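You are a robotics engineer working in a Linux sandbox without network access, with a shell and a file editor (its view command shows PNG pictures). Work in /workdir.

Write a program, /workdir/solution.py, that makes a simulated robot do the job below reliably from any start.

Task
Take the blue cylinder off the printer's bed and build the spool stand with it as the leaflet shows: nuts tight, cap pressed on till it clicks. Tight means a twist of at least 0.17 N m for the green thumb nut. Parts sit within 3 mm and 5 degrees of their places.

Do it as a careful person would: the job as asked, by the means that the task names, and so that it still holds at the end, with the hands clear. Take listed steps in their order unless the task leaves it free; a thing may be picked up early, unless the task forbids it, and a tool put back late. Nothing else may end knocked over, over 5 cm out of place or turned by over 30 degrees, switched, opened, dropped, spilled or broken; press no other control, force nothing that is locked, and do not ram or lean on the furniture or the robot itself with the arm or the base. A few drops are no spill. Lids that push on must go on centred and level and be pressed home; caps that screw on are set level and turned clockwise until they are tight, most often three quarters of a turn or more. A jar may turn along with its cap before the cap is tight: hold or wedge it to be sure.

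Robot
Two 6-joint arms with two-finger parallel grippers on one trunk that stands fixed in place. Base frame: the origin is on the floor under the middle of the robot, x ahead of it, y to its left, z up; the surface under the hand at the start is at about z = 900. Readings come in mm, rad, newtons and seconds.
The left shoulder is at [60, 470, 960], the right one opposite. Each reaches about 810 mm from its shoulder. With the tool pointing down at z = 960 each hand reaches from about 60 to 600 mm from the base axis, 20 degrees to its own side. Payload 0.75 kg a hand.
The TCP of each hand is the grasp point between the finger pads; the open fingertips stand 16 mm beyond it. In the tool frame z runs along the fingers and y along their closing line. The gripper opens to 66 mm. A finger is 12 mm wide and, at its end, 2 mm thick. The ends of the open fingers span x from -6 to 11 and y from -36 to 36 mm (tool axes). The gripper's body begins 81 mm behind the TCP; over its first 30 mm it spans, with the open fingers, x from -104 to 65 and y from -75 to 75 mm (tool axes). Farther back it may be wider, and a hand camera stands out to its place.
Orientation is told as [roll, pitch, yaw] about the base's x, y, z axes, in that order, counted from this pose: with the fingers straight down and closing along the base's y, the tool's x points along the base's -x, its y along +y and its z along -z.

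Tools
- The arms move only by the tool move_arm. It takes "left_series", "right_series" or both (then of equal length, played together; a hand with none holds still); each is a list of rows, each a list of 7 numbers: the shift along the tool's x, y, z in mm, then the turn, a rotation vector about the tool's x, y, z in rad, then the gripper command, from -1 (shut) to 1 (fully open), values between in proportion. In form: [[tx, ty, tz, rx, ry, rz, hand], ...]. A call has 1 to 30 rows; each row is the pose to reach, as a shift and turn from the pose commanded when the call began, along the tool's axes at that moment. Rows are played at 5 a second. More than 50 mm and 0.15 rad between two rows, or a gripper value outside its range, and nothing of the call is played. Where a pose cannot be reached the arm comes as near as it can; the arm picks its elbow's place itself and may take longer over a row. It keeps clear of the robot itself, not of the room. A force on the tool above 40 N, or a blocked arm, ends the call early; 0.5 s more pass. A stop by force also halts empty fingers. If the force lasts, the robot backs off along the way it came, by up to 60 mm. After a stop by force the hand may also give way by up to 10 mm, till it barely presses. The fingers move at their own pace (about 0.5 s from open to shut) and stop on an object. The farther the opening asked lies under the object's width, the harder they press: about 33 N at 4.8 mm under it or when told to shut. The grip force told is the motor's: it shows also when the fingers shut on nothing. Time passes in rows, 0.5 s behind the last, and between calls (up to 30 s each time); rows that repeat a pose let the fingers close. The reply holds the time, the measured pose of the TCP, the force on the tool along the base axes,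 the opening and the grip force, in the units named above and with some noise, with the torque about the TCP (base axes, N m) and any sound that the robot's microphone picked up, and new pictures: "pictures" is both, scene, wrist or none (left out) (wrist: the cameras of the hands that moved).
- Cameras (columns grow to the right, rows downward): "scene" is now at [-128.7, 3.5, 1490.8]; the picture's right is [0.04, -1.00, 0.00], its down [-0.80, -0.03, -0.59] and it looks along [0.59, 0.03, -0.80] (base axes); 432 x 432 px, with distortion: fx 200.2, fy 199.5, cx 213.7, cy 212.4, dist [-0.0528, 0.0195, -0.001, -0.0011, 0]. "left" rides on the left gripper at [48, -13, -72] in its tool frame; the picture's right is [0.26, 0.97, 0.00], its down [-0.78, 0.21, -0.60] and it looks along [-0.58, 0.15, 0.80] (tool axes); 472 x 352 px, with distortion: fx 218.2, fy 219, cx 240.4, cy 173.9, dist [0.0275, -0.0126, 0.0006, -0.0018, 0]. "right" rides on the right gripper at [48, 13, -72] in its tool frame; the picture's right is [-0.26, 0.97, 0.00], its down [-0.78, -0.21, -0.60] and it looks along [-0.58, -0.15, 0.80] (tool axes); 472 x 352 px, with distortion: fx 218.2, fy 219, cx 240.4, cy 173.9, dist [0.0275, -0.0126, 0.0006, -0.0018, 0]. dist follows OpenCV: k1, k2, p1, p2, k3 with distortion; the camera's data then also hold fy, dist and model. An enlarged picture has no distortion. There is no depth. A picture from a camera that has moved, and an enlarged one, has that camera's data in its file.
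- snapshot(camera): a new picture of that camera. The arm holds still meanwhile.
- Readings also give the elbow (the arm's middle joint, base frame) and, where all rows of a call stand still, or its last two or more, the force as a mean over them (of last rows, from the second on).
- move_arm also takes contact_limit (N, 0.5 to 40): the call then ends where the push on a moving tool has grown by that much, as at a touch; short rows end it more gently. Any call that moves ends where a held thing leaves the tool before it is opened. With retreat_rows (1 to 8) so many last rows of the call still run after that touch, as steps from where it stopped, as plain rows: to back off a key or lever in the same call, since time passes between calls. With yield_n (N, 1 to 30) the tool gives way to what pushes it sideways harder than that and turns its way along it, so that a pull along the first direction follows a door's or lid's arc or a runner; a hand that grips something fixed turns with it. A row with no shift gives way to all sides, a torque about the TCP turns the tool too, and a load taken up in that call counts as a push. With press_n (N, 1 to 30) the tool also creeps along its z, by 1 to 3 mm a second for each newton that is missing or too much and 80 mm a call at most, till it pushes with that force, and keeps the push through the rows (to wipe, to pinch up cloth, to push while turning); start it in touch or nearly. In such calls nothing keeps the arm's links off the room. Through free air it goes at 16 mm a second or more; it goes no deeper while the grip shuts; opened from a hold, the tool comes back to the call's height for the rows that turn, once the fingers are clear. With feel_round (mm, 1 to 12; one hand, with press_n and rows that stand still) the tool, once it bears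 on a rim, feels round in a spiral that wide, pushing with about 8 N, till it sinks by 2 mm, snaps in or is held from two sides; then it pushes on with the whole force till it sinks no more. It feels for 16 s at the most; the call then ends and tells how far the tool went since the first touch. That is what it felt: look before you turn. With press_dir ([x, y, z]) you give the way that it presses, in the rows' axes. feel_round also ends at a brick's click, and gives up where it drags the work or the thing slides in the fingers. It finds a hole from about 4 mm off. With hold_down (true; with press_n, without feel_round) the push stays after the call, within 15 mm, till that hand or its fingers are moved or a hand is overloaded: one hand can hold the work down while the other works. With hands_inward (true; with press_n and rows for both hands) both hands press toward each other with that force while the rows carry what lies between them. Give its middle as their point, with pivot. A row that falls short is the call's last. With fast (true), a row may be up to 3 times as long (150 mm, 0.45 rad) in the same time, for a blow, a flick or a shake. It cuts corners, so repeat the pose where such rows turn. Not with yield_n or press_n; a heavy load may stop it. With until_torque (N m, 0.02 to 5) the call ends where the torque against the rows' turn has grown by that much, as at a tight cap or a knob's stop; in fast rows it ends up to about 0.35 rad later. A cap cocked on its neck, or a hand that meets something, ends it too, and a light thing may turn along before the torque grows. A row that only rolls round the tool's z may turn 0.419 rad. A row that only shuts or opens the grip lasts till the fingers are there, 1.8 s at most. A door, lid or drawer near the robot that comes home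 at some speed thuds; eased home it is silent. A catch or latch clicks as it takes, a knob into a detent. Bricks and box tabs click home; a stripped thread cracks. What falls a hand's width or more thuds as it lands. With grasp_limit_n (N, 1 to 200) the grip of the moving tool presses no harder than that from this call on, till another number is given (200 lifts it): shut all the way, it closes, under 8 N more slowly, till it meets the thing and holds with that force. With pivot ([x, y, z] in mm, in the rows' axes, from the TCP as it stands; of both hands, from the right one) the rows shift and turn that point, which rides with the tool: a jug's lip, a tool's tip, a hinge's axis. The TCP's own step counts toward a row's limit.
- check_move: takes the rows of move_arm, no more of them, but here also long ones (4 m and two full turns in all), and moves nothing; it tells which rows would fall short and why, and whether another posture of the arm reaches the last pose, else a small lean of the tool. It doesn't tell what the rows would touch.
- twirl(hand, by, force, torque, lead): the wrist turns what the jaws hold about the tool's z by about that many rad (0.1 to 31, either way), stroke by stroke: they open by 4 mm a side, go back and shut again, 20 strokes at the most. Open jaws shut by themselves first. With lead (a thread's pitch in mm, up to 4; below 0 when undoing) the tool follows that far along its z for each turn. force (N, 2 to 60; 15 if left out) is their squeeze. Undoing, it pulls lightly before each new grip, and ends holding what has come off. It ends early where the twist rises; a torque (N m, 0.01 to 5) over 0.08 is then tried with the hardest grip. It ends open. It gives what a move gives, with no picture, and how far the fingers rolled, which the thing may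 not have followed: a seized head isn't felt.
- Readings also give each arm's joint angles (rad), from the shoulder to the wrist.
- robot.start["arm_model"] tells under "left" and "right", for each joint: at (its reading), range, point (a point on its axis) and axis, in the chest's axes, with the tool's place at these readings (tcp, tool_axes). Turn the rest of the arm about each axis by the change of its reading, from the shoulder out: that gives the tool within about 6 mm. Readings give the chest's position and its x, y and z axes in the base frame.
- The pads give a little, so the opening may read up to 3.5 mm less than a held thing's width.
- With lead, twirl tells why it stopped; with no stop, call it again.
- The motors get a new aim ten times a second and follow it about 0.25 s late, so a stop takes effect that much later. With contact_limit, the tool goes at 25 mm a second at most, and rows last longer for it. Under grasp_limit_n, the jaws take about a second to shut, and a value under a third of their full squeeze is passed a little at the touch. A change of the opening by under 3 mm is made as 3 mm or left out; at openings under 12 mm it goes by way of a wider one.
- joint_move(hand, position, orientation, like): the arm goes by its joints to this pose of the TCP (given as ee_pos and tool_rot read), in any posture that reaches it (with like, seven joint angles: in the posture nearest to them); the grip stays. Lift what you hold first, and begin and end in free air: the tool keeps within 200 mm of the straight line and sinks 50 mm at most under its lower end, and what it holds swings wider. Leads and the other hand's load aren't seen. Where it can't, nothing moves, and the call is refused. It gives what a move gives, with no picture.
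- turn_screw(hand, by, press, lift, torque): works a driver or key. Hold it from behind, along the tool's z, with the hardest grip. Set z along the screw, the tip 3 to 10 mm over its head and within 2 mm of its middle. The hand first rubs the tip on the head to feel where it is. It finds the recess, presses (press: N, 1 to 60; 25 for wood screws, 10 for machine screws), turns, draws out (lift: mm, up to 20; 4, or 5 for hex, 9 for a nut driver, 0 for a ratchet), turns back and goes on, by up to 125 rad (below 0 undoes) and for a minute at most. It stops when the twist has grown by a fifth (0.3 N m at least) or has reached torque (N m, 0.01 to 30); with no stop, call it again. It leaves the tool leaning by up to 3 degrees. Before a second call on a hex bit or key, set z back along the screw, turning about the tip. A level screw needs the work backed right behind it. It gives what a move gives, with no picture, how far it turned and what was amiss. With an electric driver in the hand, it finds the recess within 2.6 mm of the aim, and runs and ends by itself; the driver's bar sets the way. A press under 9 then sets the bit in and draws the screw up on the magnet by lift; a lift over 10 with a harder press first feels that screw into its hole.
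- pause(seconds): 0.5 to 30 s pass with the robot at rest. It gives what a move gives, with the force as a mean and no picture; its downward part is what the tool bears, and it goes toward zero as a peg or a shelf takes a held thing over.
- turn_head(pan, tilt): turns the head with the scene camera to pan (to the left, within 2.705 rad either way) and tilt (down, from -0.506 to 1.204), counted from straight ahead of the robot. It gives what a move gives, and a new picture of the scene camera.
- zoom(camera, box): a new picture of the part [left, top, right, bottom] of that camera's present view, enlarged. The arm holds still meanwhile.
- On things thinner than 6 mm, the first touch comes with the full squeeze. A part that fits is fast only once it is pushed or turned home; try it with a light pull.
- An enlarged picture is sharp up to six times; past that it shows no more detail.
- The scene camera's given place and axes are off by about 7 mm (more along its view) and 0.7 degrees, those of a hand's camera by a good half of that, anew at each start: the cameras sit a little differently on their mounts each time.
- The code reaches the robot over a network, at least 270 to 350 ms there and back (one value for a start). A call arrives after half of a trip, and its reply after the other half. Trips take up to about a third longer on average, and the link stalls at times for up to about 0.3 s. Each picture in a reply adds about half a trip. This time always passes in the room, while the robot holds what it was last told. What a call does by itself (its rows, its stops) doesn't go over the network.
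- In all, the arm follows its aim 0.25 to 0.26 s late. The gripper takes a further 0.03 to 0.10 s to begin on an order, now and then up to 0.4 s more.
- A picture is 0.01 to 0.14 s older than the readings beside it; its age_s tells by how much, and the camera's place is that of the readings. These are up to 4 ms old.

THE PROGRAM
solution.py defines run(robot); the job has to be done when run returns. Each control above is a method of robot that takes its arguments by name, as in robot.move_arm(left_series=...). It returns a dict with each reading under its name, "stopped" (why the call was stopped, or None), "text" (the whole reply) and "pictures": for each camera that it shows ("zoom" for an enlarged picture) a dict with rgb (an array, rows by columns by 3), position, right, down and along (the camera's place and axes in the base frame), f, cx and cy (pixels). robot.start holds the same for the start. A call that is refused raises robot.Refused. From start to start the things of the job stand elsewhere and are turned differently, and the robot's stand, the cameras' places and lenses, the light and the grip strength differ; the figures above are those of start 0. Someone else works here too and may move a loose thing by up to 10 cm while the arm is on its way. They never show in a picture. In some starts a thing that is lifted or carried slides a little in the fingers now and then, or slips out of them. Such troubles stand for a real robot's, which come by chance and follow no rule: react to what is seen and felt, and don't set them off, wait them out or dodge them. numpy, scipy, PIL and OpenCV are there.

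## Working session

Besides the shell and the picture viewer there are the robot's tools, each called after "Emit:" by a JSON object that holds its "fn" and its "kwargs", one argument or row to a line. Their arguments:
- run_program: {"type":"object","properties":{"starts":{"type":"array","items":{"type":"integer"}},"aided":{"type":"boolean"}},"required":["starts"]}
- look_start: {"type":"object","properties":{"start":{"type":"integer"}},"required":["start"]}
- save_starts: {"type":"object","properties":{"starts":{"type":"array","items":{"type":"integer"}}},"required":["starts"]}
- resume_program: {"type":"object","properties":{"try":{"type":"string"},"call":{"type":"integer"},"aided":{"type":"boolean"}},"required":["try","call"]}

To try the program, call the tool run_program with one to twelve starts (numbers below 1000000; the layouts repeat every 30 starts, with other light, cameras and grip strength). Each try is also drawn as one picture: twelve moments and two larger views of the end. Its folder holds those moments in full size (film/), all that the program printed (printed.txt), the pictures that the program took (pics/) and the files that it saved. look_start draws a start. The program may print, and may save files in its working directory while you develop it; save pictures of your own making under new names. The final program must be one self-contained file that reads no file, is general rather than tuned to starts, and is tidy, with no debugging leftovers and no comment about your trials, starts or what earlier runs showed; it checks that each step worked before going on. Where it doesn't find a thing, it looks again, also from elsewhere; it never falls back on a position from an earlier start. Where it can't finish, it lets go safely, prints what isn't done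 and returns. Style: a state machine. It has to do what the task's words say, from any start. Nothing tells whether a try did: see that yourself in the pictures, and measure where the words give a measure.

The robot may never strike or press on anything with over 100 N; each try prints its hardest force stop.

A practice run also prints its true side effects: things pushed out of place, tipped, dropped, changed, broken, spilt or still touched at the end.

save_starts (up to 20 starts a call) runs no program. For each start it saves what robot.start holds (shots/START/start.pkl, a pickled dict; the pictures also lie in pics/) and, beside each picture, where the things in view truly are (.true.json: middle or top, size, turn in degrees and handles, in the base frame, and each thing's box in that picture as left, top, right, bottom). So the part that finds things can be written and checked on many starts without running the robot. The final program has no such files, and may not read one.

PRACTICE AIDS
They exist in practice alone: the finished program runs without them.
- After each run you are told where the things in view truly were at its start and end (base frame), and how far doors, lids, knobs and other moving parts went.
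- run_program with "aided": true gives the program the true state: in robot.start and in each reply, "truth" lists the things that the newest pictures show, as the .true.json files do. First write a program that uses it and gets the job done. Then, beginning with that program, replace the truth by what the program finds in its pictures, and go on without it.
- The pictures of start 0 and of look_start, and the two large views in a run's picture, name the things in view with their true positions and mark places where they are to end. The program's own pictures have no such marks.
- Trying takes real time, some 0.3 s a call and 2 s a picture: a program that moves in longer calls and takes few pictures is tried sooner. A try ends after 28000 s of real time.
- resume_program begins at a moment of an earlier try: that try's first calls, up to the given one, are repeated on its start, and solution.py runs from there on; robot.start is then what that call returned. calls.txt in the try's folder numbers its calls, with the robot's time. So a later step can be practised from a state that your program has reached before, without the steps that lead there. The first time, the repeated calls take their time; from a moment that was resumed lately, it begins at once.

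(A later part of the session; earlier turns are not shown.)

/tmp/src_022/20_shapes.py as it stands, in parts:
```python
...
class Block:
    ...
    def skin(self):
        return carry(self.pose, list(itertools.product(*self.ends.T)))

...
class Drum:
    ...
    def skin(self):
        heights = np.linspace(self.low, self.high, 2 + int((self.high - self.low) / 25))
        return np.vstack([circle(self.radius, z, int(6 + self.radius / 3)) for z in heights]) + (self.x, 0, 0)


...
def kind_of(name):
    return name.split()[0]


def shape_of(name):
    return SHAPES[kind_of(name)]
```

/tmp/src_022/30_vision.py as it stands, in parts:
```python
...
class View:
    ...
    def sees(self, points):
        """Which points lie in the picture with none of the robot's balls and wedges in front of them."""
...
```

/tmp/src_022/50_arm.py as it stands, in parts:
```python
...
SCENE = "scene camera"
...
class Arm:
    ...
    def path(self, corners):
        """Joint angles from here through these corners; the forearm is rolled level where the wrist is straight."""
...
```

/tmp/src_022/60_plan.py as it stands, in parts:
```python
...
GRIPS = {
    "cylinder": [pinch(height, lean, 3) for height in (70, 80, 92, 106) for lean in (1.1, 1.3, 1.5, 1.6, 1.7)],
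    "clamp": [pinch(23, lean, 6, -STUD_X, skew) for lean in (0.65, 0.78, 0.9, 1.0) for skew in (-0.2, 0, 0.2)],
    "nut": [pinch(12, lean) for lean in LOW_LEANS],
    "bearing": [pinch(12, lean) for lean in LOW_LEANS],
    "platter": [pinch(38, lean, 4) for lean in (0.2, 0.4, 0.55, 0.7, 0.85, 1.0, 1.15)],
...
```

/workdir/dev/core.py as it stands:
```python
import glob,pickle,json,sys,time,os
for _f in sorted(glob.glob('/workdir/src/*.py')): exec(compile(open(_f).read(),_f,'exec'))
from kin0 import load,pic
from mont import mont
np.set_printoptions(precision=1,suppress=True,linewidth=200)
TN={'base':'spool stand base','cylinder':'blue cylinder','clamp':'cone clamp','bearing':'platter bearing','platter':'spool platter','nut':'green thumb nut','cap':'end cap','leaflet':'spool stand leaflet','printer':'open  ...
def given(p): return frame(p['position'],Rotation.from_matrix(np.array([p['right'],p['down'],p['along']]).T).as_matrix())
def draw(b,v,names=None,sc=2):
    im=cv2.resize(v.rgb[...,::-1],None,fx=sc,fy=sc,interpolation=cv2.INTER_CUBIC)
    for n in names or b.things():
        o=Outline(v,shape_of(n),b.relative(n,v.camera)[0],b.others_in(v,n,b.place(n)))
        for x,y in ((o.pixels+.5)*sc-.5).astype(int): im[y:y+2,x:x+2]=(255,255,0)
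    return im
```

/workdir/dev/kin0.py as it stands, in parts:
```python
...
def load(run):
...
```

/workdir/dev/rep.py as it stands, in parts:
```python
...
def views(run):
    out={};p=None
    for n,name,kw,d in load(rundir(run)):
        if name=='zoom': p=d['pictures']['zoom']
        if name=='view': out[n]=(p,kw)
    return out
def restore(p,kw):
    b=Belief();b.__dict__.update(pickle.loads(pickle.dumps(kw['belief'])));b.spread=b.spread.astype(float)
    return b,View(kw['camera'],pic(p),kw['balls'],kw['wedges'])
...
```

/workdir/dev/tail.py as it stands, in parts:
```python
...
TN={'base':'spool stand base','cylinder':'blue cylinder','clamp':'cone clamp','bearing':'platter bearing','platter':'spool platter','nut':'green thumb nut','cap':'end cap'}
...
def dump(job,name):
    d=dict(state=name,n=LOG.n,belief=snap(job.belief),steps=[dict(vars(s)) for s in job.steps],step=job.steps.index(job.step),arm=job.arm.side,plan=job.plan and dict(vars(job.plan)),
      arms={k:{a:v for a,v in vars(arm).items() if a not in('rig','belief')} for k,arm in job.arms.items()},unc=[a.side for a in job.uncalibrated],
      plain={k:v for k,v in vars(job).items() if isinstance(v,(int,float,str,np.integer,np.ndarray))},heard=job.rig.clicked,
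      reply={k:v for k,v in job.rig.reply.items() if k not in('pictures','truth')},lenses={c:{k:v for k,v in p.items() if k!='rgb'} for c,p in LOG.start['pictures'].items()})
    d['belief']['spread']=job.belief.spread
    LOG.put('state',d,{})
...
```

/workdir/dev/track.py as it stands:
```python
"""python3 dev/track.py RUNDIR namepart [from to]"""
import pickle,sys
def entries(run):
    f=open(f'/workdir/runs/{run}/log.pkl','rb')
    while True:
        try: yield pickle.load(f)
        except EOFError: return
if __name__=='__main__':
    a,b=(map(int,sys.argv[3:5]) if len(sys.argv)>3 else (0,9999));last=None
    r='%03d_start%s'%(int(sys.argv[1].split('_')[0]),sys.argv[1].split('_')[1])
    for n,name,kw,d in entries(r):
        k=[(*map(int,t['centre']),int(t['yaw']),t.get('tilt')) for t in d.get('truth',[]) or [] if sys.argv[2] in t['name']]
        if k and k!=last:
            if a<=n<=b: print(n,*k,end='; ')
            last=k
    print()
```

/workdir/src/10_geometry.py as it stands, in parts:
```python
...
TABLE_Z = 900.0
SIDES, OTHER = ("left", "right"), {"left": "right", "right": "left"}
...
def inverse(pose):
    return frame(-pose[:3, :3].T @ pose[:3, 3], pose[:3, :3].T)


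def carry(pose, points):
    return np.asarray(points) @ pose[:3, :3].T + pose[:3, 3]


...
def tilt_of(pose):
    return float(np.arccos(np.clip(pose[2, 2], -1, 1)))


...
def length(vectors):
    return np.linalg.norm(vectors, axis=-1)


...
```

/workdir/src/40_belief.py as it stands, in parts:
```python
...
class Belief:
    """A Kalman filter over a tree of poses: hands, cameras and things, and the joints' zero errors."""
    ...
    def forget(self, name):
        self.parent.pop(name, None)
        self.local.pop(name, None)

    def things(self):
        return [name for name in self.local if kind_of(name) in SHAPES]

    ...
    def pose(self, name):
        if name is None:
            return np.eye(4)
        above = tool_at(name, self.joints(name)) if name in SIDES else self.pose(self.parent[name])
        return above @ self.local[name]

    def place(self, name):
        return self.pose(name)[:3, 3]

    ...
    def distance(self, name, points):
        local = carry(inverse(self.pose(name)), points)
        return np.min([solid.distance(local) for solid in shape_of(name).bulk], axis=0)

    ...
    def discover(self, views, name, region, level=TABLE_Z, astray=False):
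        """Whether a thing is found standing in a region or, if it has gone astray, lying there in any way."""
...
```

View /tmp/m.png

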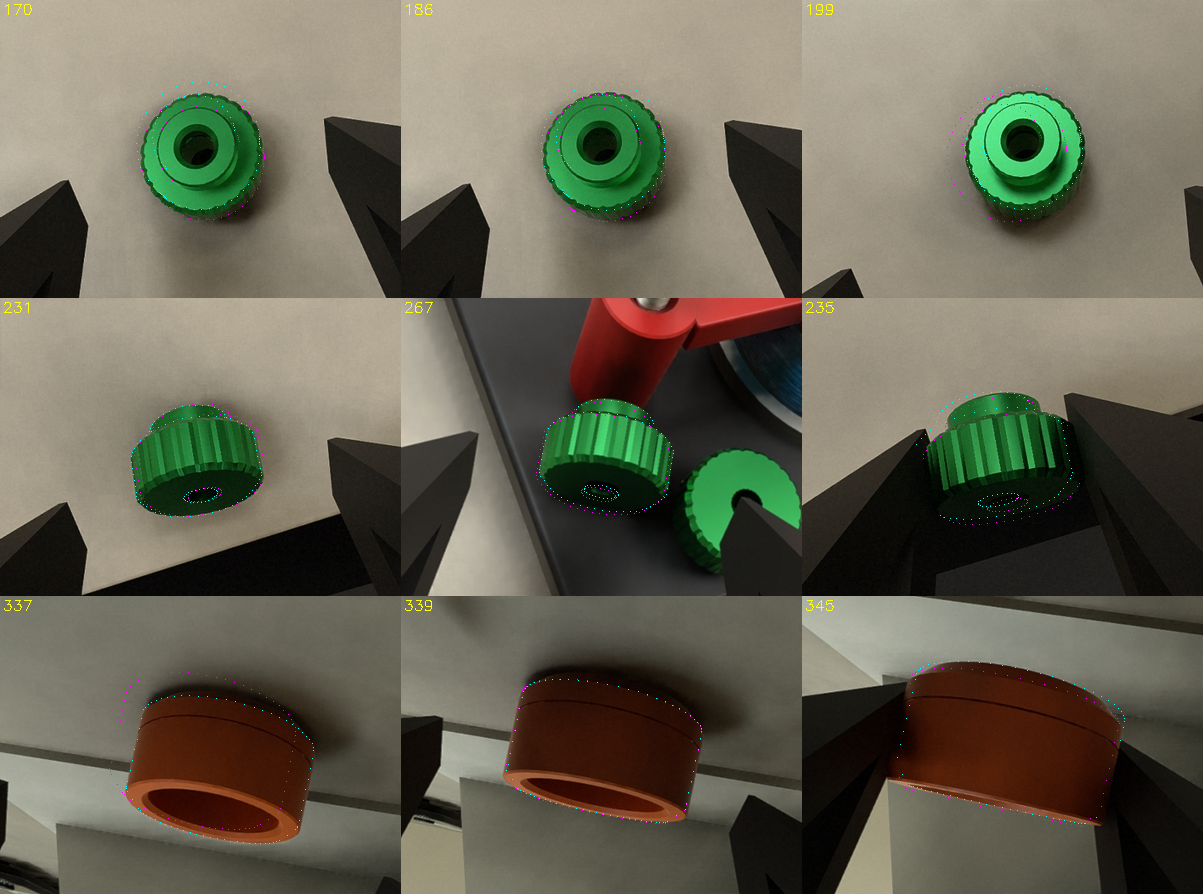

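```bash
cd /workdir/dev && cat > mkset.py <<'E'
"""collects (run, call, name, truth) for views in which a loose part lies at rest -> /tmp/set.pkl"""
from rep import *
from track import entries
out=[]
for r in sorted(glob.glob('/workdir/runs/02[0-9]_start*')):
    run=os.path.basename(r);key=f"{int(run[:3])}_{run.split('start')[1]}";V=views(key);seen={}
    for n,name,kw,d in entries(run):
        if name=='state': state=kw['state'];kind=kw['steps'][kw['step']]['kind']
        if d.get('truth'): truth=d['truth']
        if name=='view' and state in('search','take'):
            b=kw['belief']
            if any(p in SIDES and kind_of(k) in GRIPS for k,p in b['parent'].items()): continue
            B=Belief();B.__dict__.update(b);p=V[n][0];cam=inverse(B.pose(kw['camera']))
            for t in truth:
                c=np.array(t['centre'])
                if t['name']!=TN[kind] or c[2]>(945 if kind!='cylinder' else 975): continue
                x=carry(cam,c);px=x[:2]/x[2]*p['f']+(p['cx'],p['cy']);size=np.array((432,432) if kw['camera']==SCENE else (472,352));rad=length(shape_of(kind).skin-shape_of(kind).middle).max()*p['f']/x[2]
                if x[2]>0 and (px>rad*.5).all() and (px<size-rad*.5).all():
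                    odd=(t.get('tilt') or 0)>4 or c[2]>900+shape_of(kind).skin[:,2].max()/2+5
                    if odd or state=='search' or rad<45: out.append(dict(run=key,n=n,kind=kind,c=c,tilt=t.get('tilt') or 0,odd=odd,cam=kw['camera'][0],rad=rad))
pickle.dump(out,open('/tmp/set.pkl','wb'))
import collections;print(sorted(collections.Counter((o['kind'],o['odd'] and int(round(o['tilt']/15)*15),o['cam']=='s') for o in out).items(),key=str))
E
python3 mkset.py | sed 's/np.False_/-/g'
cat > tset.py <<'E'
"""python3 tset.py kind[,kind] [odd] : astray discovery on the collected views"""
from rep import *
import collections
S=[o for o in pickle.load(open('/tmp/set.pkl','rb')) if o['kind'] in sys.argv[1].split(',') and (o['odd'] or len(sys.argv)<3)]
C={};res=collections.defaultdict(list);t0=time.time();errs=[]
for o in S:
    if o['run'] not in C: C={o['run']:views(o['run'])}
    b,v=restore(*C[o['run']][o['n']]);name=o['kind'];sh=shape_of(name);mid=(0,0,sh.skin[:,2].max()/2)
    if name=='nut':
        name=min(('nut a','nut b'),key=lambda k:length(b.place(k)-o['c']) if k in b.local else 30)
    cam=b.pose(v.camera);b.forget(name)
    ray=np.linspace(o['c'],cam[:3,3],200)[8:]
    if not v.sees(carry(inverse(cam),o['c'][None]))[0] or min(b.distance(k,ray).min() for k in b.things() if k!='printer')<0: continue
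    ok=b.discover([v],name,(o['c'][:2]-110,o['c'][:2]+110),TABLE_Z,True)
    tag=f"{o['run']}:{o['n']}{o['cam']}"
    if not ok: res[o['kind'],'miss'].append(f"{tag}({o['tilt']},r{o['rad']:.0f})");continue
    e=carry(b.pose(name),mid)-o['c'];t=np.degrees(tilt_of(b.pose(name)))
    if name=='bearing' and o['tilt']>170: o['tilt']=180-o['tilt']
    if length(e)>14 or abs(t-o['tilt'])>12: res[o['kind'],'wrong'].append(f"{tag}({o['tilt']}>{t:.0f},{length(e):.0f}mm,r{o['rad']:.0f})")
    else: res[o['kind'],'ok'].append(tag)
for k in sorted(res): print(k,len(res[k]),*(res[k] if k[1]!='ok' else []))
print(f'{(time.time()-t0)/len(S):.2f}s each')
E
(python3 tset.py cap,platter,bearing,cylinder > /tmp/a.txt &  python3 tset.py nut,clamp > /tmp/b.txt; wait; cat /tmp/a.txt /tmp/b.txt)
```

```text
[(('bearing', 180, False), 2), (('bearing', 180, True), 2), (('bearing', -, True), 26), (('cap', 180, False), 13), (('cap', 180, True), 12), (('cap', 90, False), 6), (('cap', 90, True), 3), (('cap', -, False), 3), (('cap', -, True), 111), (('clamp', 0, False), 2), (('clamp', 45, False), 8), (('clamp', 45, True), 10), (('clamp', -, True), 13), (('cylinder', 15, True), 3), (('cylinder', 90, True), 2), (('cylinder', -, True), 5), (('nut', 180, False), 27), (('nut', 180, True), 25), (('nut', 45, False), 2), (('nut', 45, True), 2), (('nut', 75, False), 1), (('nut', 90, False), 7), (('nut', 90, True), 6), (('nut', -, False), 36), (('nut', -, True), 120), (('platter', 15, False), 6), (('platter', 15, True), 11), (('platter', -, True), 30)]
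('bearing', 'ok') 29
('cap', 'miss') 4 23_25:307l(90,r29) 23_28:372l(0,r38) 23_8:317l(0,r35) 23_8:379r(180,r8)
('cap', 'ok') 115
('cap', 'wrong') 19 23_0:339s(0>179,5mm,r24) 23_0:344s(0>179,5mm,r24) 23_1:334s(180>0,5mm,r39) 23_1:337r(180>4,5mm,r117) 23_1:376s(180>1,6mm,r25) 23_1:379s(180>0,6mm,r39) 23_1:382r(180>4,5mm,r115) 23_1:418s(180>1,6mm,r25) 23_1:421s(180>0,6mm,r39) 23_1:424r(180>4,5mm,r118) 23_1:426r(180>4,6mm,r122) 23_29:331s(180>1,5mm,r22) 23_29:334s(180>1,5mm,r42) 23_29:337l(180>3,3mm,r112) 23_29:339l(180>4,4mm,r116) 23_29:378s(180>1,4mm,r25) 23_29:380s(180>0,4mm,r46) 23_29:422s(180>1,5mm,r25) 23_29:424s(180>1,4mm,r46)
('cylinder', 'ok') 10
('platter', 'miss') 8 23_7:302l(14,r174) 23_8:270s(18,r53) 23_8:281s(18,r78) 23_8:283s(18,r76) 23_8:284s(18,r91) 23_8:285s(18,r92) 23_8:305l(18,r86) 23_8:309l(18,r73)
('platter', 'ok') 38
('platter', 'wrong') 1 23_8:282s(18>17,16mm,r92)
0.39s each
('clamp', 'miss') 7 20_16:56r(47,r91) 20_2:58r(47,r111) 22_11:77l(47,r195) 23_28:84s(7,r143) 23_28:97s(7,r143) 23_28:107r(7,r96) 23_28:113l(7,r88)
('clamp', 'ok') 24
('nut', 'miss') 21 20_13:189s(0,r17) 23_0:117s(0,r15) 23_0:126s(0,r24) 23_0:131s(0,r23) 23_28:143s(7,r15) 23_28:173r(7,r83) 23_28:175s(7,r17) 23_28:176r(7,r61) 23_28:177s(7,r26) 23_28:183s(7,r15) 23_28:189s(7,r21) 23_28:190s(7,r25) 23_28:202r(7,r16) 23_28:207r(7,r62) 23_3:199r(180,r82) 23_5:124l(180,r71) 23_5:127l(180,r65) 23_5:149l(180,r85) 23_5:150l(180,r21) 23_5:152l(180,r66) 23_7:152s(0,r23)
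('nut', 'ok') 155
('nut', 'wrong') 30 23_1:123s(0>0,100mm,r15) 23_20:89l(0>0,97mm,r13) 23_3:143r(180>3,5mm,r81) 23_3:144r(180>4,5mm,r22) 23_3:146r(180>3,6mm,r63) 23_3:147s(180>55,13mm,r17) 23_3:168r(180>3,6mm,r82) 23_3:170r(180>4,7mm,r84) 23_3:184r(180>2,6mm,r82) 23_3:186r(180>6,6mm,r84) 23_3:200r(180>87,6mm,r22) 23_3:202r(180>5,12mm,r64) 23_3:224s(0>44,119mm,r15) 23_3:226s(0>43,119mm,r20) 23_3:261s(0>89,31mm,r15) 23_3:263s(0>89,31mm,r20) 23_3:265l(90>1,30mm,r86) 23_3:267l(90>3,31mm,r87) 23_3:268l(0>92,31mm,r24) 23_3:270l(90>4,31mm,r66) 23_3:277l(0>89,32mm,r82) 23_3:279l(69>2,30mm,r84) 23_3:306s(0>6,50mm,r19) 23_5:125l(180>9,7mm,r18) 23_5:136l(180>3,8mm,r20) 23_5:141l(180>3,6mm,r88) 23_5:142s(180>9,4mm,r17) 23_5:143s(180>10,4mm,r18) 23_5:162l(180>2,5mm,r88) 23_8:154s(0>89,10mm,r18)
0.76s each
```

```bash
cd /workdir && wc -l src/*.py dev/*.py && cat build.sh
```

```text
   188 src/10_geometry.py
   211 src/20_shapes.py
   255 src/30_vision.py
   189 src/40_belief.py
   226 src/50_arm.py
   216 src/60_plan.py
   103 src/65_scout.py
   545 src/70_job.py
    13 dev/core.py
     8 dev/drift.py
    43 dev/drop.py
    16 dev/events.py
    27 dev/fric.py
    25 dev/fric2.py
    22 dev/fric3.py
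    18 dev/gbase.py
    39 dev/gparts.py
    19 dev/kcal.py
    34 dev/kcal2.py
    16 dev/kin0.py
    31 dev/knurl.py
    12 dev/layouts.py
    86 dev/lib0.py
    23 dev/lint.py
    24 dev/meas.py
    22 dev/meas2.py
    22 dev/mkset.py
    13 dev/mont.py
    26 dev/nutyaw.py
    11 dev/reach.py
    27 dev/rep.py
    26 dev/resid.py
     7 dev/resume.py
    19 dev/slides.py
    11 dev/st.py
     9 dev/sub.py
    97 dev/tail.py
    17 dev/tfall.py
    25 dev/tplan.py
    16 dev/track.py
    27 dev/trelay.py
    27 dev/tribs.py
    22 dev/tset.py
    13 dev/tsurvey.py
   151 dev/vis0.py
    15 dev/zooms.py
    16 dev/zz.py
  3008 total
#!/bin/bash
# usage: ./build.sh [extra files appended]
cd /workdir; cat src/*.py "$@" > solution.py; python3 -m py_compile solution.py; rm -rf __pycache__
```

```bash
cd /workdir && cat src/20_shapes.py
```

```text
# ---------------------------------------------------------------- shapes
# Each solid gives its outline as seen from an eye: points, tangents, outward normals and the
# sign of the step in the picture's channel on the way out (0: either).

class Lathe:
    """A turned solid; its profile (radius, height) runs outwards, upwards and back inwards."""

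    def __init__(self, profile, x=0.0, step=-1, skip=()):
        self.profile, self.origin = np.array(profile, float), np.array([x, 0.0, 0.0])
        self.step, self.skip = step, skip
        self.runs = np.roll(self.profile, -1, 0) - self.profile
        self.normals = self.runs[:, ::-1] * (1, -1) / length(self.runs)[:, None]
        cells = np.round((self.profile + (0, 1)) * 5).astype(np.int32)
        self.section = cv2.fillPoly(np.zeros(cells.max(0)[::-1] + 2, np.uint8), [cells], 1)

    def holds(self, points):
        rows = np.clip((points[..., 2] + 1.1) * 5, 0, self.section.shape[0] - 1)
        radius = np.hypot(points[..., 0] - self.origin[0], points[..., 1])
        columns = np.minimum((radius + 0.1) * 5, self.section.shape[1] - 1)
        return self.section[rows.astype(int), columns.astype(int)] > 0

    def outline(self, eye):
        eye = eye - self.origin
        for i, (radius, height) in enumerate(self.profile):
            before, after, run = self.normals[i - 1], self.normals[i], self.runs[i]
            if radius > 0 and i not in self.skip and before[0] * after[1] > before[1] * after[0]:
                out = circle(1, 0, int(20 + 2.2 * radius))
                points = out * radius + UP * height
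                faces = [((eye - points) * (out * n[0] + UP * n[1])).sum(1) > 0 for n in (before, after)]
                points, out = points[faces[0] != faces[1]], out[faces[0] != faces[1]]
                mean = (before + after) / length(before + after)
                yield points + self.origin, np.cross(UP, out), out * mean[0] + UP * mean[1], self.step
            if radius > 0 and after[0] > 0.1:
                cosine = (radius - (eye[2] - height) * after[1] / after[0]) / max(length(eye[:2]), 1e-6)
                count = max(1, int(length(run) / (1.2 if radius < 13 else 2.5)))
                shares = (np.arange(count)[:, None] + 0.5) / count
                for sign in (-1, 1) if abs(cosine) < 1 else ():
                    out = turned(z=bearing_of(eye) + sign * np.arccos(cosine))[:3, 0]
                    along = out * run[0] + UP * run[1]
                    yield (self.origin + out * radius + UP * height + shares * along, along / length(along),
                           out * after[0] + UP * after[1], self.step)


class Block:
    """A box; with no step it only hides what lies behind it."""

    def __init__(self, low, high, step=-1, pose=np.eye(4)):
        self.ends, self.step, self.pose = np.array([low, high], float), step, pose

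    def holds(self, points):
        points = carry(inverse(self.pose), points)
        return ((points > self.ends[0]) & (points < self.ends[1])).all(-1)

    def distance(self, points):
        beyond = abs(carry(inverse(self.pose), points) - self.ends.mean(0)) - (self.ends[1] - self.ends[0]) / 2
        return length(np.maximum(beyond, 0)) + np.minimum(beyond.max(-1), 0)

    def skin(self):
        return carry(self.pose, list(itertools.product(*self.ends.T)))

    def outline(self, eye):
        axes = self.pose[:3, :3].T
        for a, i, j in itertools.product(range(3), (0, 1), (0, 1)) if self.step is not None else ():
            b, c = (a + 1) % 3, (a + 2) % 3
            along = np.arange(self.ends[0, a] + 2, self.ends[1, a] - 1.5, 3.5)
            points = np.zeros((len(along), 3))
            points[:, a], points[:, b], points[:, c] = along, self.ends[i, b], self.ends[j, c]
            points = carry(self.pose, points)
            one, other = axes[b] * (2 * i - 1), axes[c] * (2 * j - 1)
            rim = ((eye - points) @ one > 0) != ((eye - points) @ other > 0)
            yield points[rim], axes[a], (one + other) / np.sqrt(2), self.step


class Rim:
    """A circle on a flat face, across which the shade changes."""

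    def __init__(self, radius, height, step, pose=np.eye(4)):
        count = int(20 + 2 * radius)
        self.points = carry(pose, circle(radius, height, count))
        self.out, self.axis, self.step = circle(1, 0, count) @ pose[:3, :3].T, pose[:3, 2], step

    def holds(self, points):
        return np.zeros(points.shape[:-1], bool)

    def outline(self, eye):
        sight = eye - self.points
        seen = sight @ self.axis > 0.12 * length(sight)
        yield self.points[seen], np.cross(self.axis, self.out[seen]), self.out[seen], self.step


class Drum:
    """A plain cylinder to keep clear of."""

    def __init__(self, radius, low, high, x=0.0):
        self.radius, self.low, self.high, self.x = radius, low, high, x

    def distance(self, points):
        out = np.hypot(points[..., 0] - self.x, points[..., 1]) - self.radius
        over = np.maximum(points[..., 2] - self.high, self.low - points[..., 2])
        return np.hypot(np.maximum(out, 0), np.maximum(over, 0)) + np.minimum(np.maximum(out, over), 0)

    def skin(self):
        heights = np.linspace(self.low, self.high, 2 + int((self.high - self.low) / 25))
        return np.vstack([circle(self.radius, z, int(6 + self.radius / 3)) for z in heights]) + (self.x, 0, 0)


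@dataclass
class Shape:
    """A kind of thing: how it looks, what room it takes, how it is spotted and at which tilts it can lie."""
    channel: str
    solids: list
    bulk: list
    marks: tuple = ()
    heading_marks: tuple = ()
    tilts: tuple = ()

    def __post_init__(self):
        self.skin = np.vstack([solid.skin() for solid in self.bulk])
        self.middle = self.skin.mean(0)
        self.round = not any(isinstance(solid, Block) for solid in self.solids)

    @property
    def rims(self):
        return np.vstack([circle(*corner, 24) + solid.origin for solid in self.solids if isinstance(solid, Lathe)
                          for corner in solid.profile])

    def lying(self, tilt):
        """The pose in which it rests tipped about its x axis, with its middle over the origin."""
        tipped = turned(x=tilt) @ frame(-self.middle)
        return raised(tipped, -carry(tipped, self.rims)[:, 2].min())


def ring_marks(*pairs):
    """Pairs of circles (radius, height); the channel is stronger on the first than on the second."""
    return tuple(np.vstack([circle(*pair[k], 16) for pair in pairs]) for k in (0, 1))


STUD_X, STUD_TOP, PLATE_TOP, RING_TOP = 62.0, 63.0, 14.0, 19.0
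POST_HEIGHT, CYLINDER_HEIGHT, CAP_HEIGHT, BED_HEIGHT = 32.0, 136.0, 21.0, 93.0
RIB_COUNT, ON_SIDE = 24, np.pi / 2
RIB = 2 * np.pi / RIB_COUNT
PLATE_EDGE = np.array([(x, y * 55, 8) for x in range(-75, 76, 25) for y in (-1, 1)]
                      + [(x * 90, y, 8) for x in (-1, 1) for y in range(-40, 41, 20)], float)
CLAMP_SPINE = np.array([(x * sign, 0, 31) for x in (40, 46, 52, 68) for sign in (-1, 1)] * 2, float)
SHAFT_SPINE = np.array([(0, 0, z) for z in range(55, 130, 10)] * 2, float)
ACROSS = np.repeat([(0, 1.0, 0), (0, -1.0, 0)], 8, axis=0)
SHEET = frame((0, 0, 3)) @ turned(y=-1.06)
PANEL = SHEET @ frame((46.5, 0, 0))
LABEL = np.array([(0, y, 386) for y in (-125, -110, -90, 90, 110, 125)], float)

SHAPES = {
    "base": Shape(
        "grey", [Block((-89.7, -54.5, 2.3), (89.7, 54.5, 12.9), 1), Rim(33, 18.6, 1), Rim(36.7, 18.6, -1)]
        + [Lathe([(0, 36), (2.85, 36), (2.85, 61.6), (1.5, 63), (0, 63)], x, 0, (1,)) for x in (-STUD_X, STUD_X)],
        [Block((-90, -55, 0), (90, 55, PLATE_TOP)), Drum(37, 0, 19)]
        + [Drum(3, 0, STUD_TOP, x) for x in (-STUD_X, STUD_X)],
        ring_marks(((34.8, 18.6), (26, 18.6)), ((34.8, 18.6), (43, 18.6))),
        (PLATE_EDGE * (1.14, 1.22, 1), PLATE_EDGE * (0.92, 0.86, 1))),
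    "cylinder": Shape(
        "blue", [Lathe([(0, 0), (30.5, 0), (31, 0.5), (31, 10.5), (15.1, 47.3), (15, 130), (10, 136), (0, 136)])],
        [Drum(31, 0, 22), Drum(24, 22, 42), Drum(15, 42, CYLINDER_HEIGHT)],
        (np.vstack([SHAFT_SPINE, circle(25, 3, 16)[4:13], (0, 0, 128)]),
         np.vstack([SHAFT_SPINE + 22 * ACROSS, circle(39, 0, 16)[4:13], (0, 0, 150)])), tilts=(0, 1.7)),
    "clamp": Shape(
        "red", [Lathe([(29, 22.7), (31.1, 22.7), (31.1, 33.6), (23.2, 50), (16, 50), (16, 48)]),
                Block((29, -8.9, 24.3), (55, 8.9, 31.8)), Block((-55, -8.9, 24.3), (-29, 8.9, 31.8))]
        + [Lathe([(0, 0), (9.2, 0), (9.2, 31.5), (8.5, 32.2), (0, 32.2)], x) for x in (-STUD_X, STUD_X)],
        [Drum(31, 23, 40), Drum(26, 40, 50)] + [Drum(9.5, 0, POST_HEIGHT, x) for x in (-62, 62)]
        + [Drum(10, 25, POST_HEIGHT, x) for x in (-49, -37, 37, 49)],
        ring_marks(((19.5, 50), (54, 35)), ((26, 42), (54, 35))),
        (CLAMP_SPINE, CLAMP_SPINE + 28 * ACROSS), tilts=(0, 0.81)),
    "nut": Shape(
        "green", [Lathe([(0, 0), (7.8, 0), (7.8, 4.6), (11.5, 4.6), (12.3, 5.4), (12.3, 13.1), (10.4, 15), (0, 15)]),
                  Rim(3.3, 15, 1)],
        [Drum(12.5, 0, 15)], ring_marks(((8, 15), (24, 8))), tilts=(0, 0.88, ON_SIDE, np.pi)),
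    "bearing": Shape(
        "grey", [Lathe([(16.5, 0), (27.3, 0), (27.3, 12), (16.5, 12)], step=0, skip=range(4)),
                 Rim(16.7, 12, 0), Rim(19.5, 12, -1), Rim(24.3, 12, 1), Rim(27.2, 12, 0)],
        [Drum(27.5, 0, 12)], ring_marks(((18, 12), (21.9, 12)), ((25.9, 12), (21.9, 12)))),
    "platter": Shape(
        "grey", [Lathe([(16.2, 0), (50, 0), (50, 4), (25, 4), (25, 52), (16.2, 52)], step=0, skip=range(6)),
                 Rim(16.2, 52, 1), Rim(24.7, 52, -1), Rim(50, 4, -1)],
        [Drum(50, 0, 4), Drum(25, 4, 52)],
        ring_marks(((20.5, 52), (13, 52)), ((22, 52), (8, 52)), ((45, 4), (56, 2)))),
    "cap": Shape(
        "red", [Lathe([(0, 0), (21.1, 0), (21.1, 17.8), (18, 21.1), (0, 21.1)])],
        [Drum(21, 0, 21)], ring_marks(((15, 21), (36, 10)), ((6, 21), (36, 10))), tilts=(0, ON_SIDE, np.pi)),
    "leaflet": Shape(
        "grey", [Block((-34.3, -56, 0), (34.3, 56, 0.1), 1, PANEL), Rim(31.1, 0.2, -1, PANEL),
                 Block((0, -78, -4), (299, 342, -1), None, SHEET)],
        [Block((-3, -79, -6), (302, 343, 2), pose=SHEET), Block((0, -79, 0), (193, 343, 4))],
        (carry(PANEL, circle(23, 0, 16)[[1, 3, 5, 7, 9, 11, 13, 15] * 2]),
         carry(PANEL, [(x, y, 0) for x in (-27, -18, 18, 27) for y in (-48, -38, 38, 48)]))),
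    "printer": Shape(
        "grey", [Block((0, -130.7, 375.7), (0.1, 130.7, 396.4))],
        [Block((-6, 125, 0), (130, 180, 430)), Block((-22, -400, 0), (150, -187, 430)),
         Block((-6, -190, 345), (130, 130, 430)), Block((10, -190, 272), (130, 80, 350)),
         Block((-45, -122, 0), (160, 62, 92)), Block((-73, -92, 0), (0, 33, 68)), Block((-6, -190, 0), (130, 130, 60))],
        (np.vstack([LABEL, LABEL, LABEL[[0, 5] * 3]]),
         np.vstack([LABEL + 16 * UP, LABEL - 16 * UP, LABEL[[0, 5] * 3] * (1, 1.1, 1)]))),
}


def kind_of(name):
    return name.split()[0]


def shape_of(name):
    return SHAPES[kind_of(name)]
```

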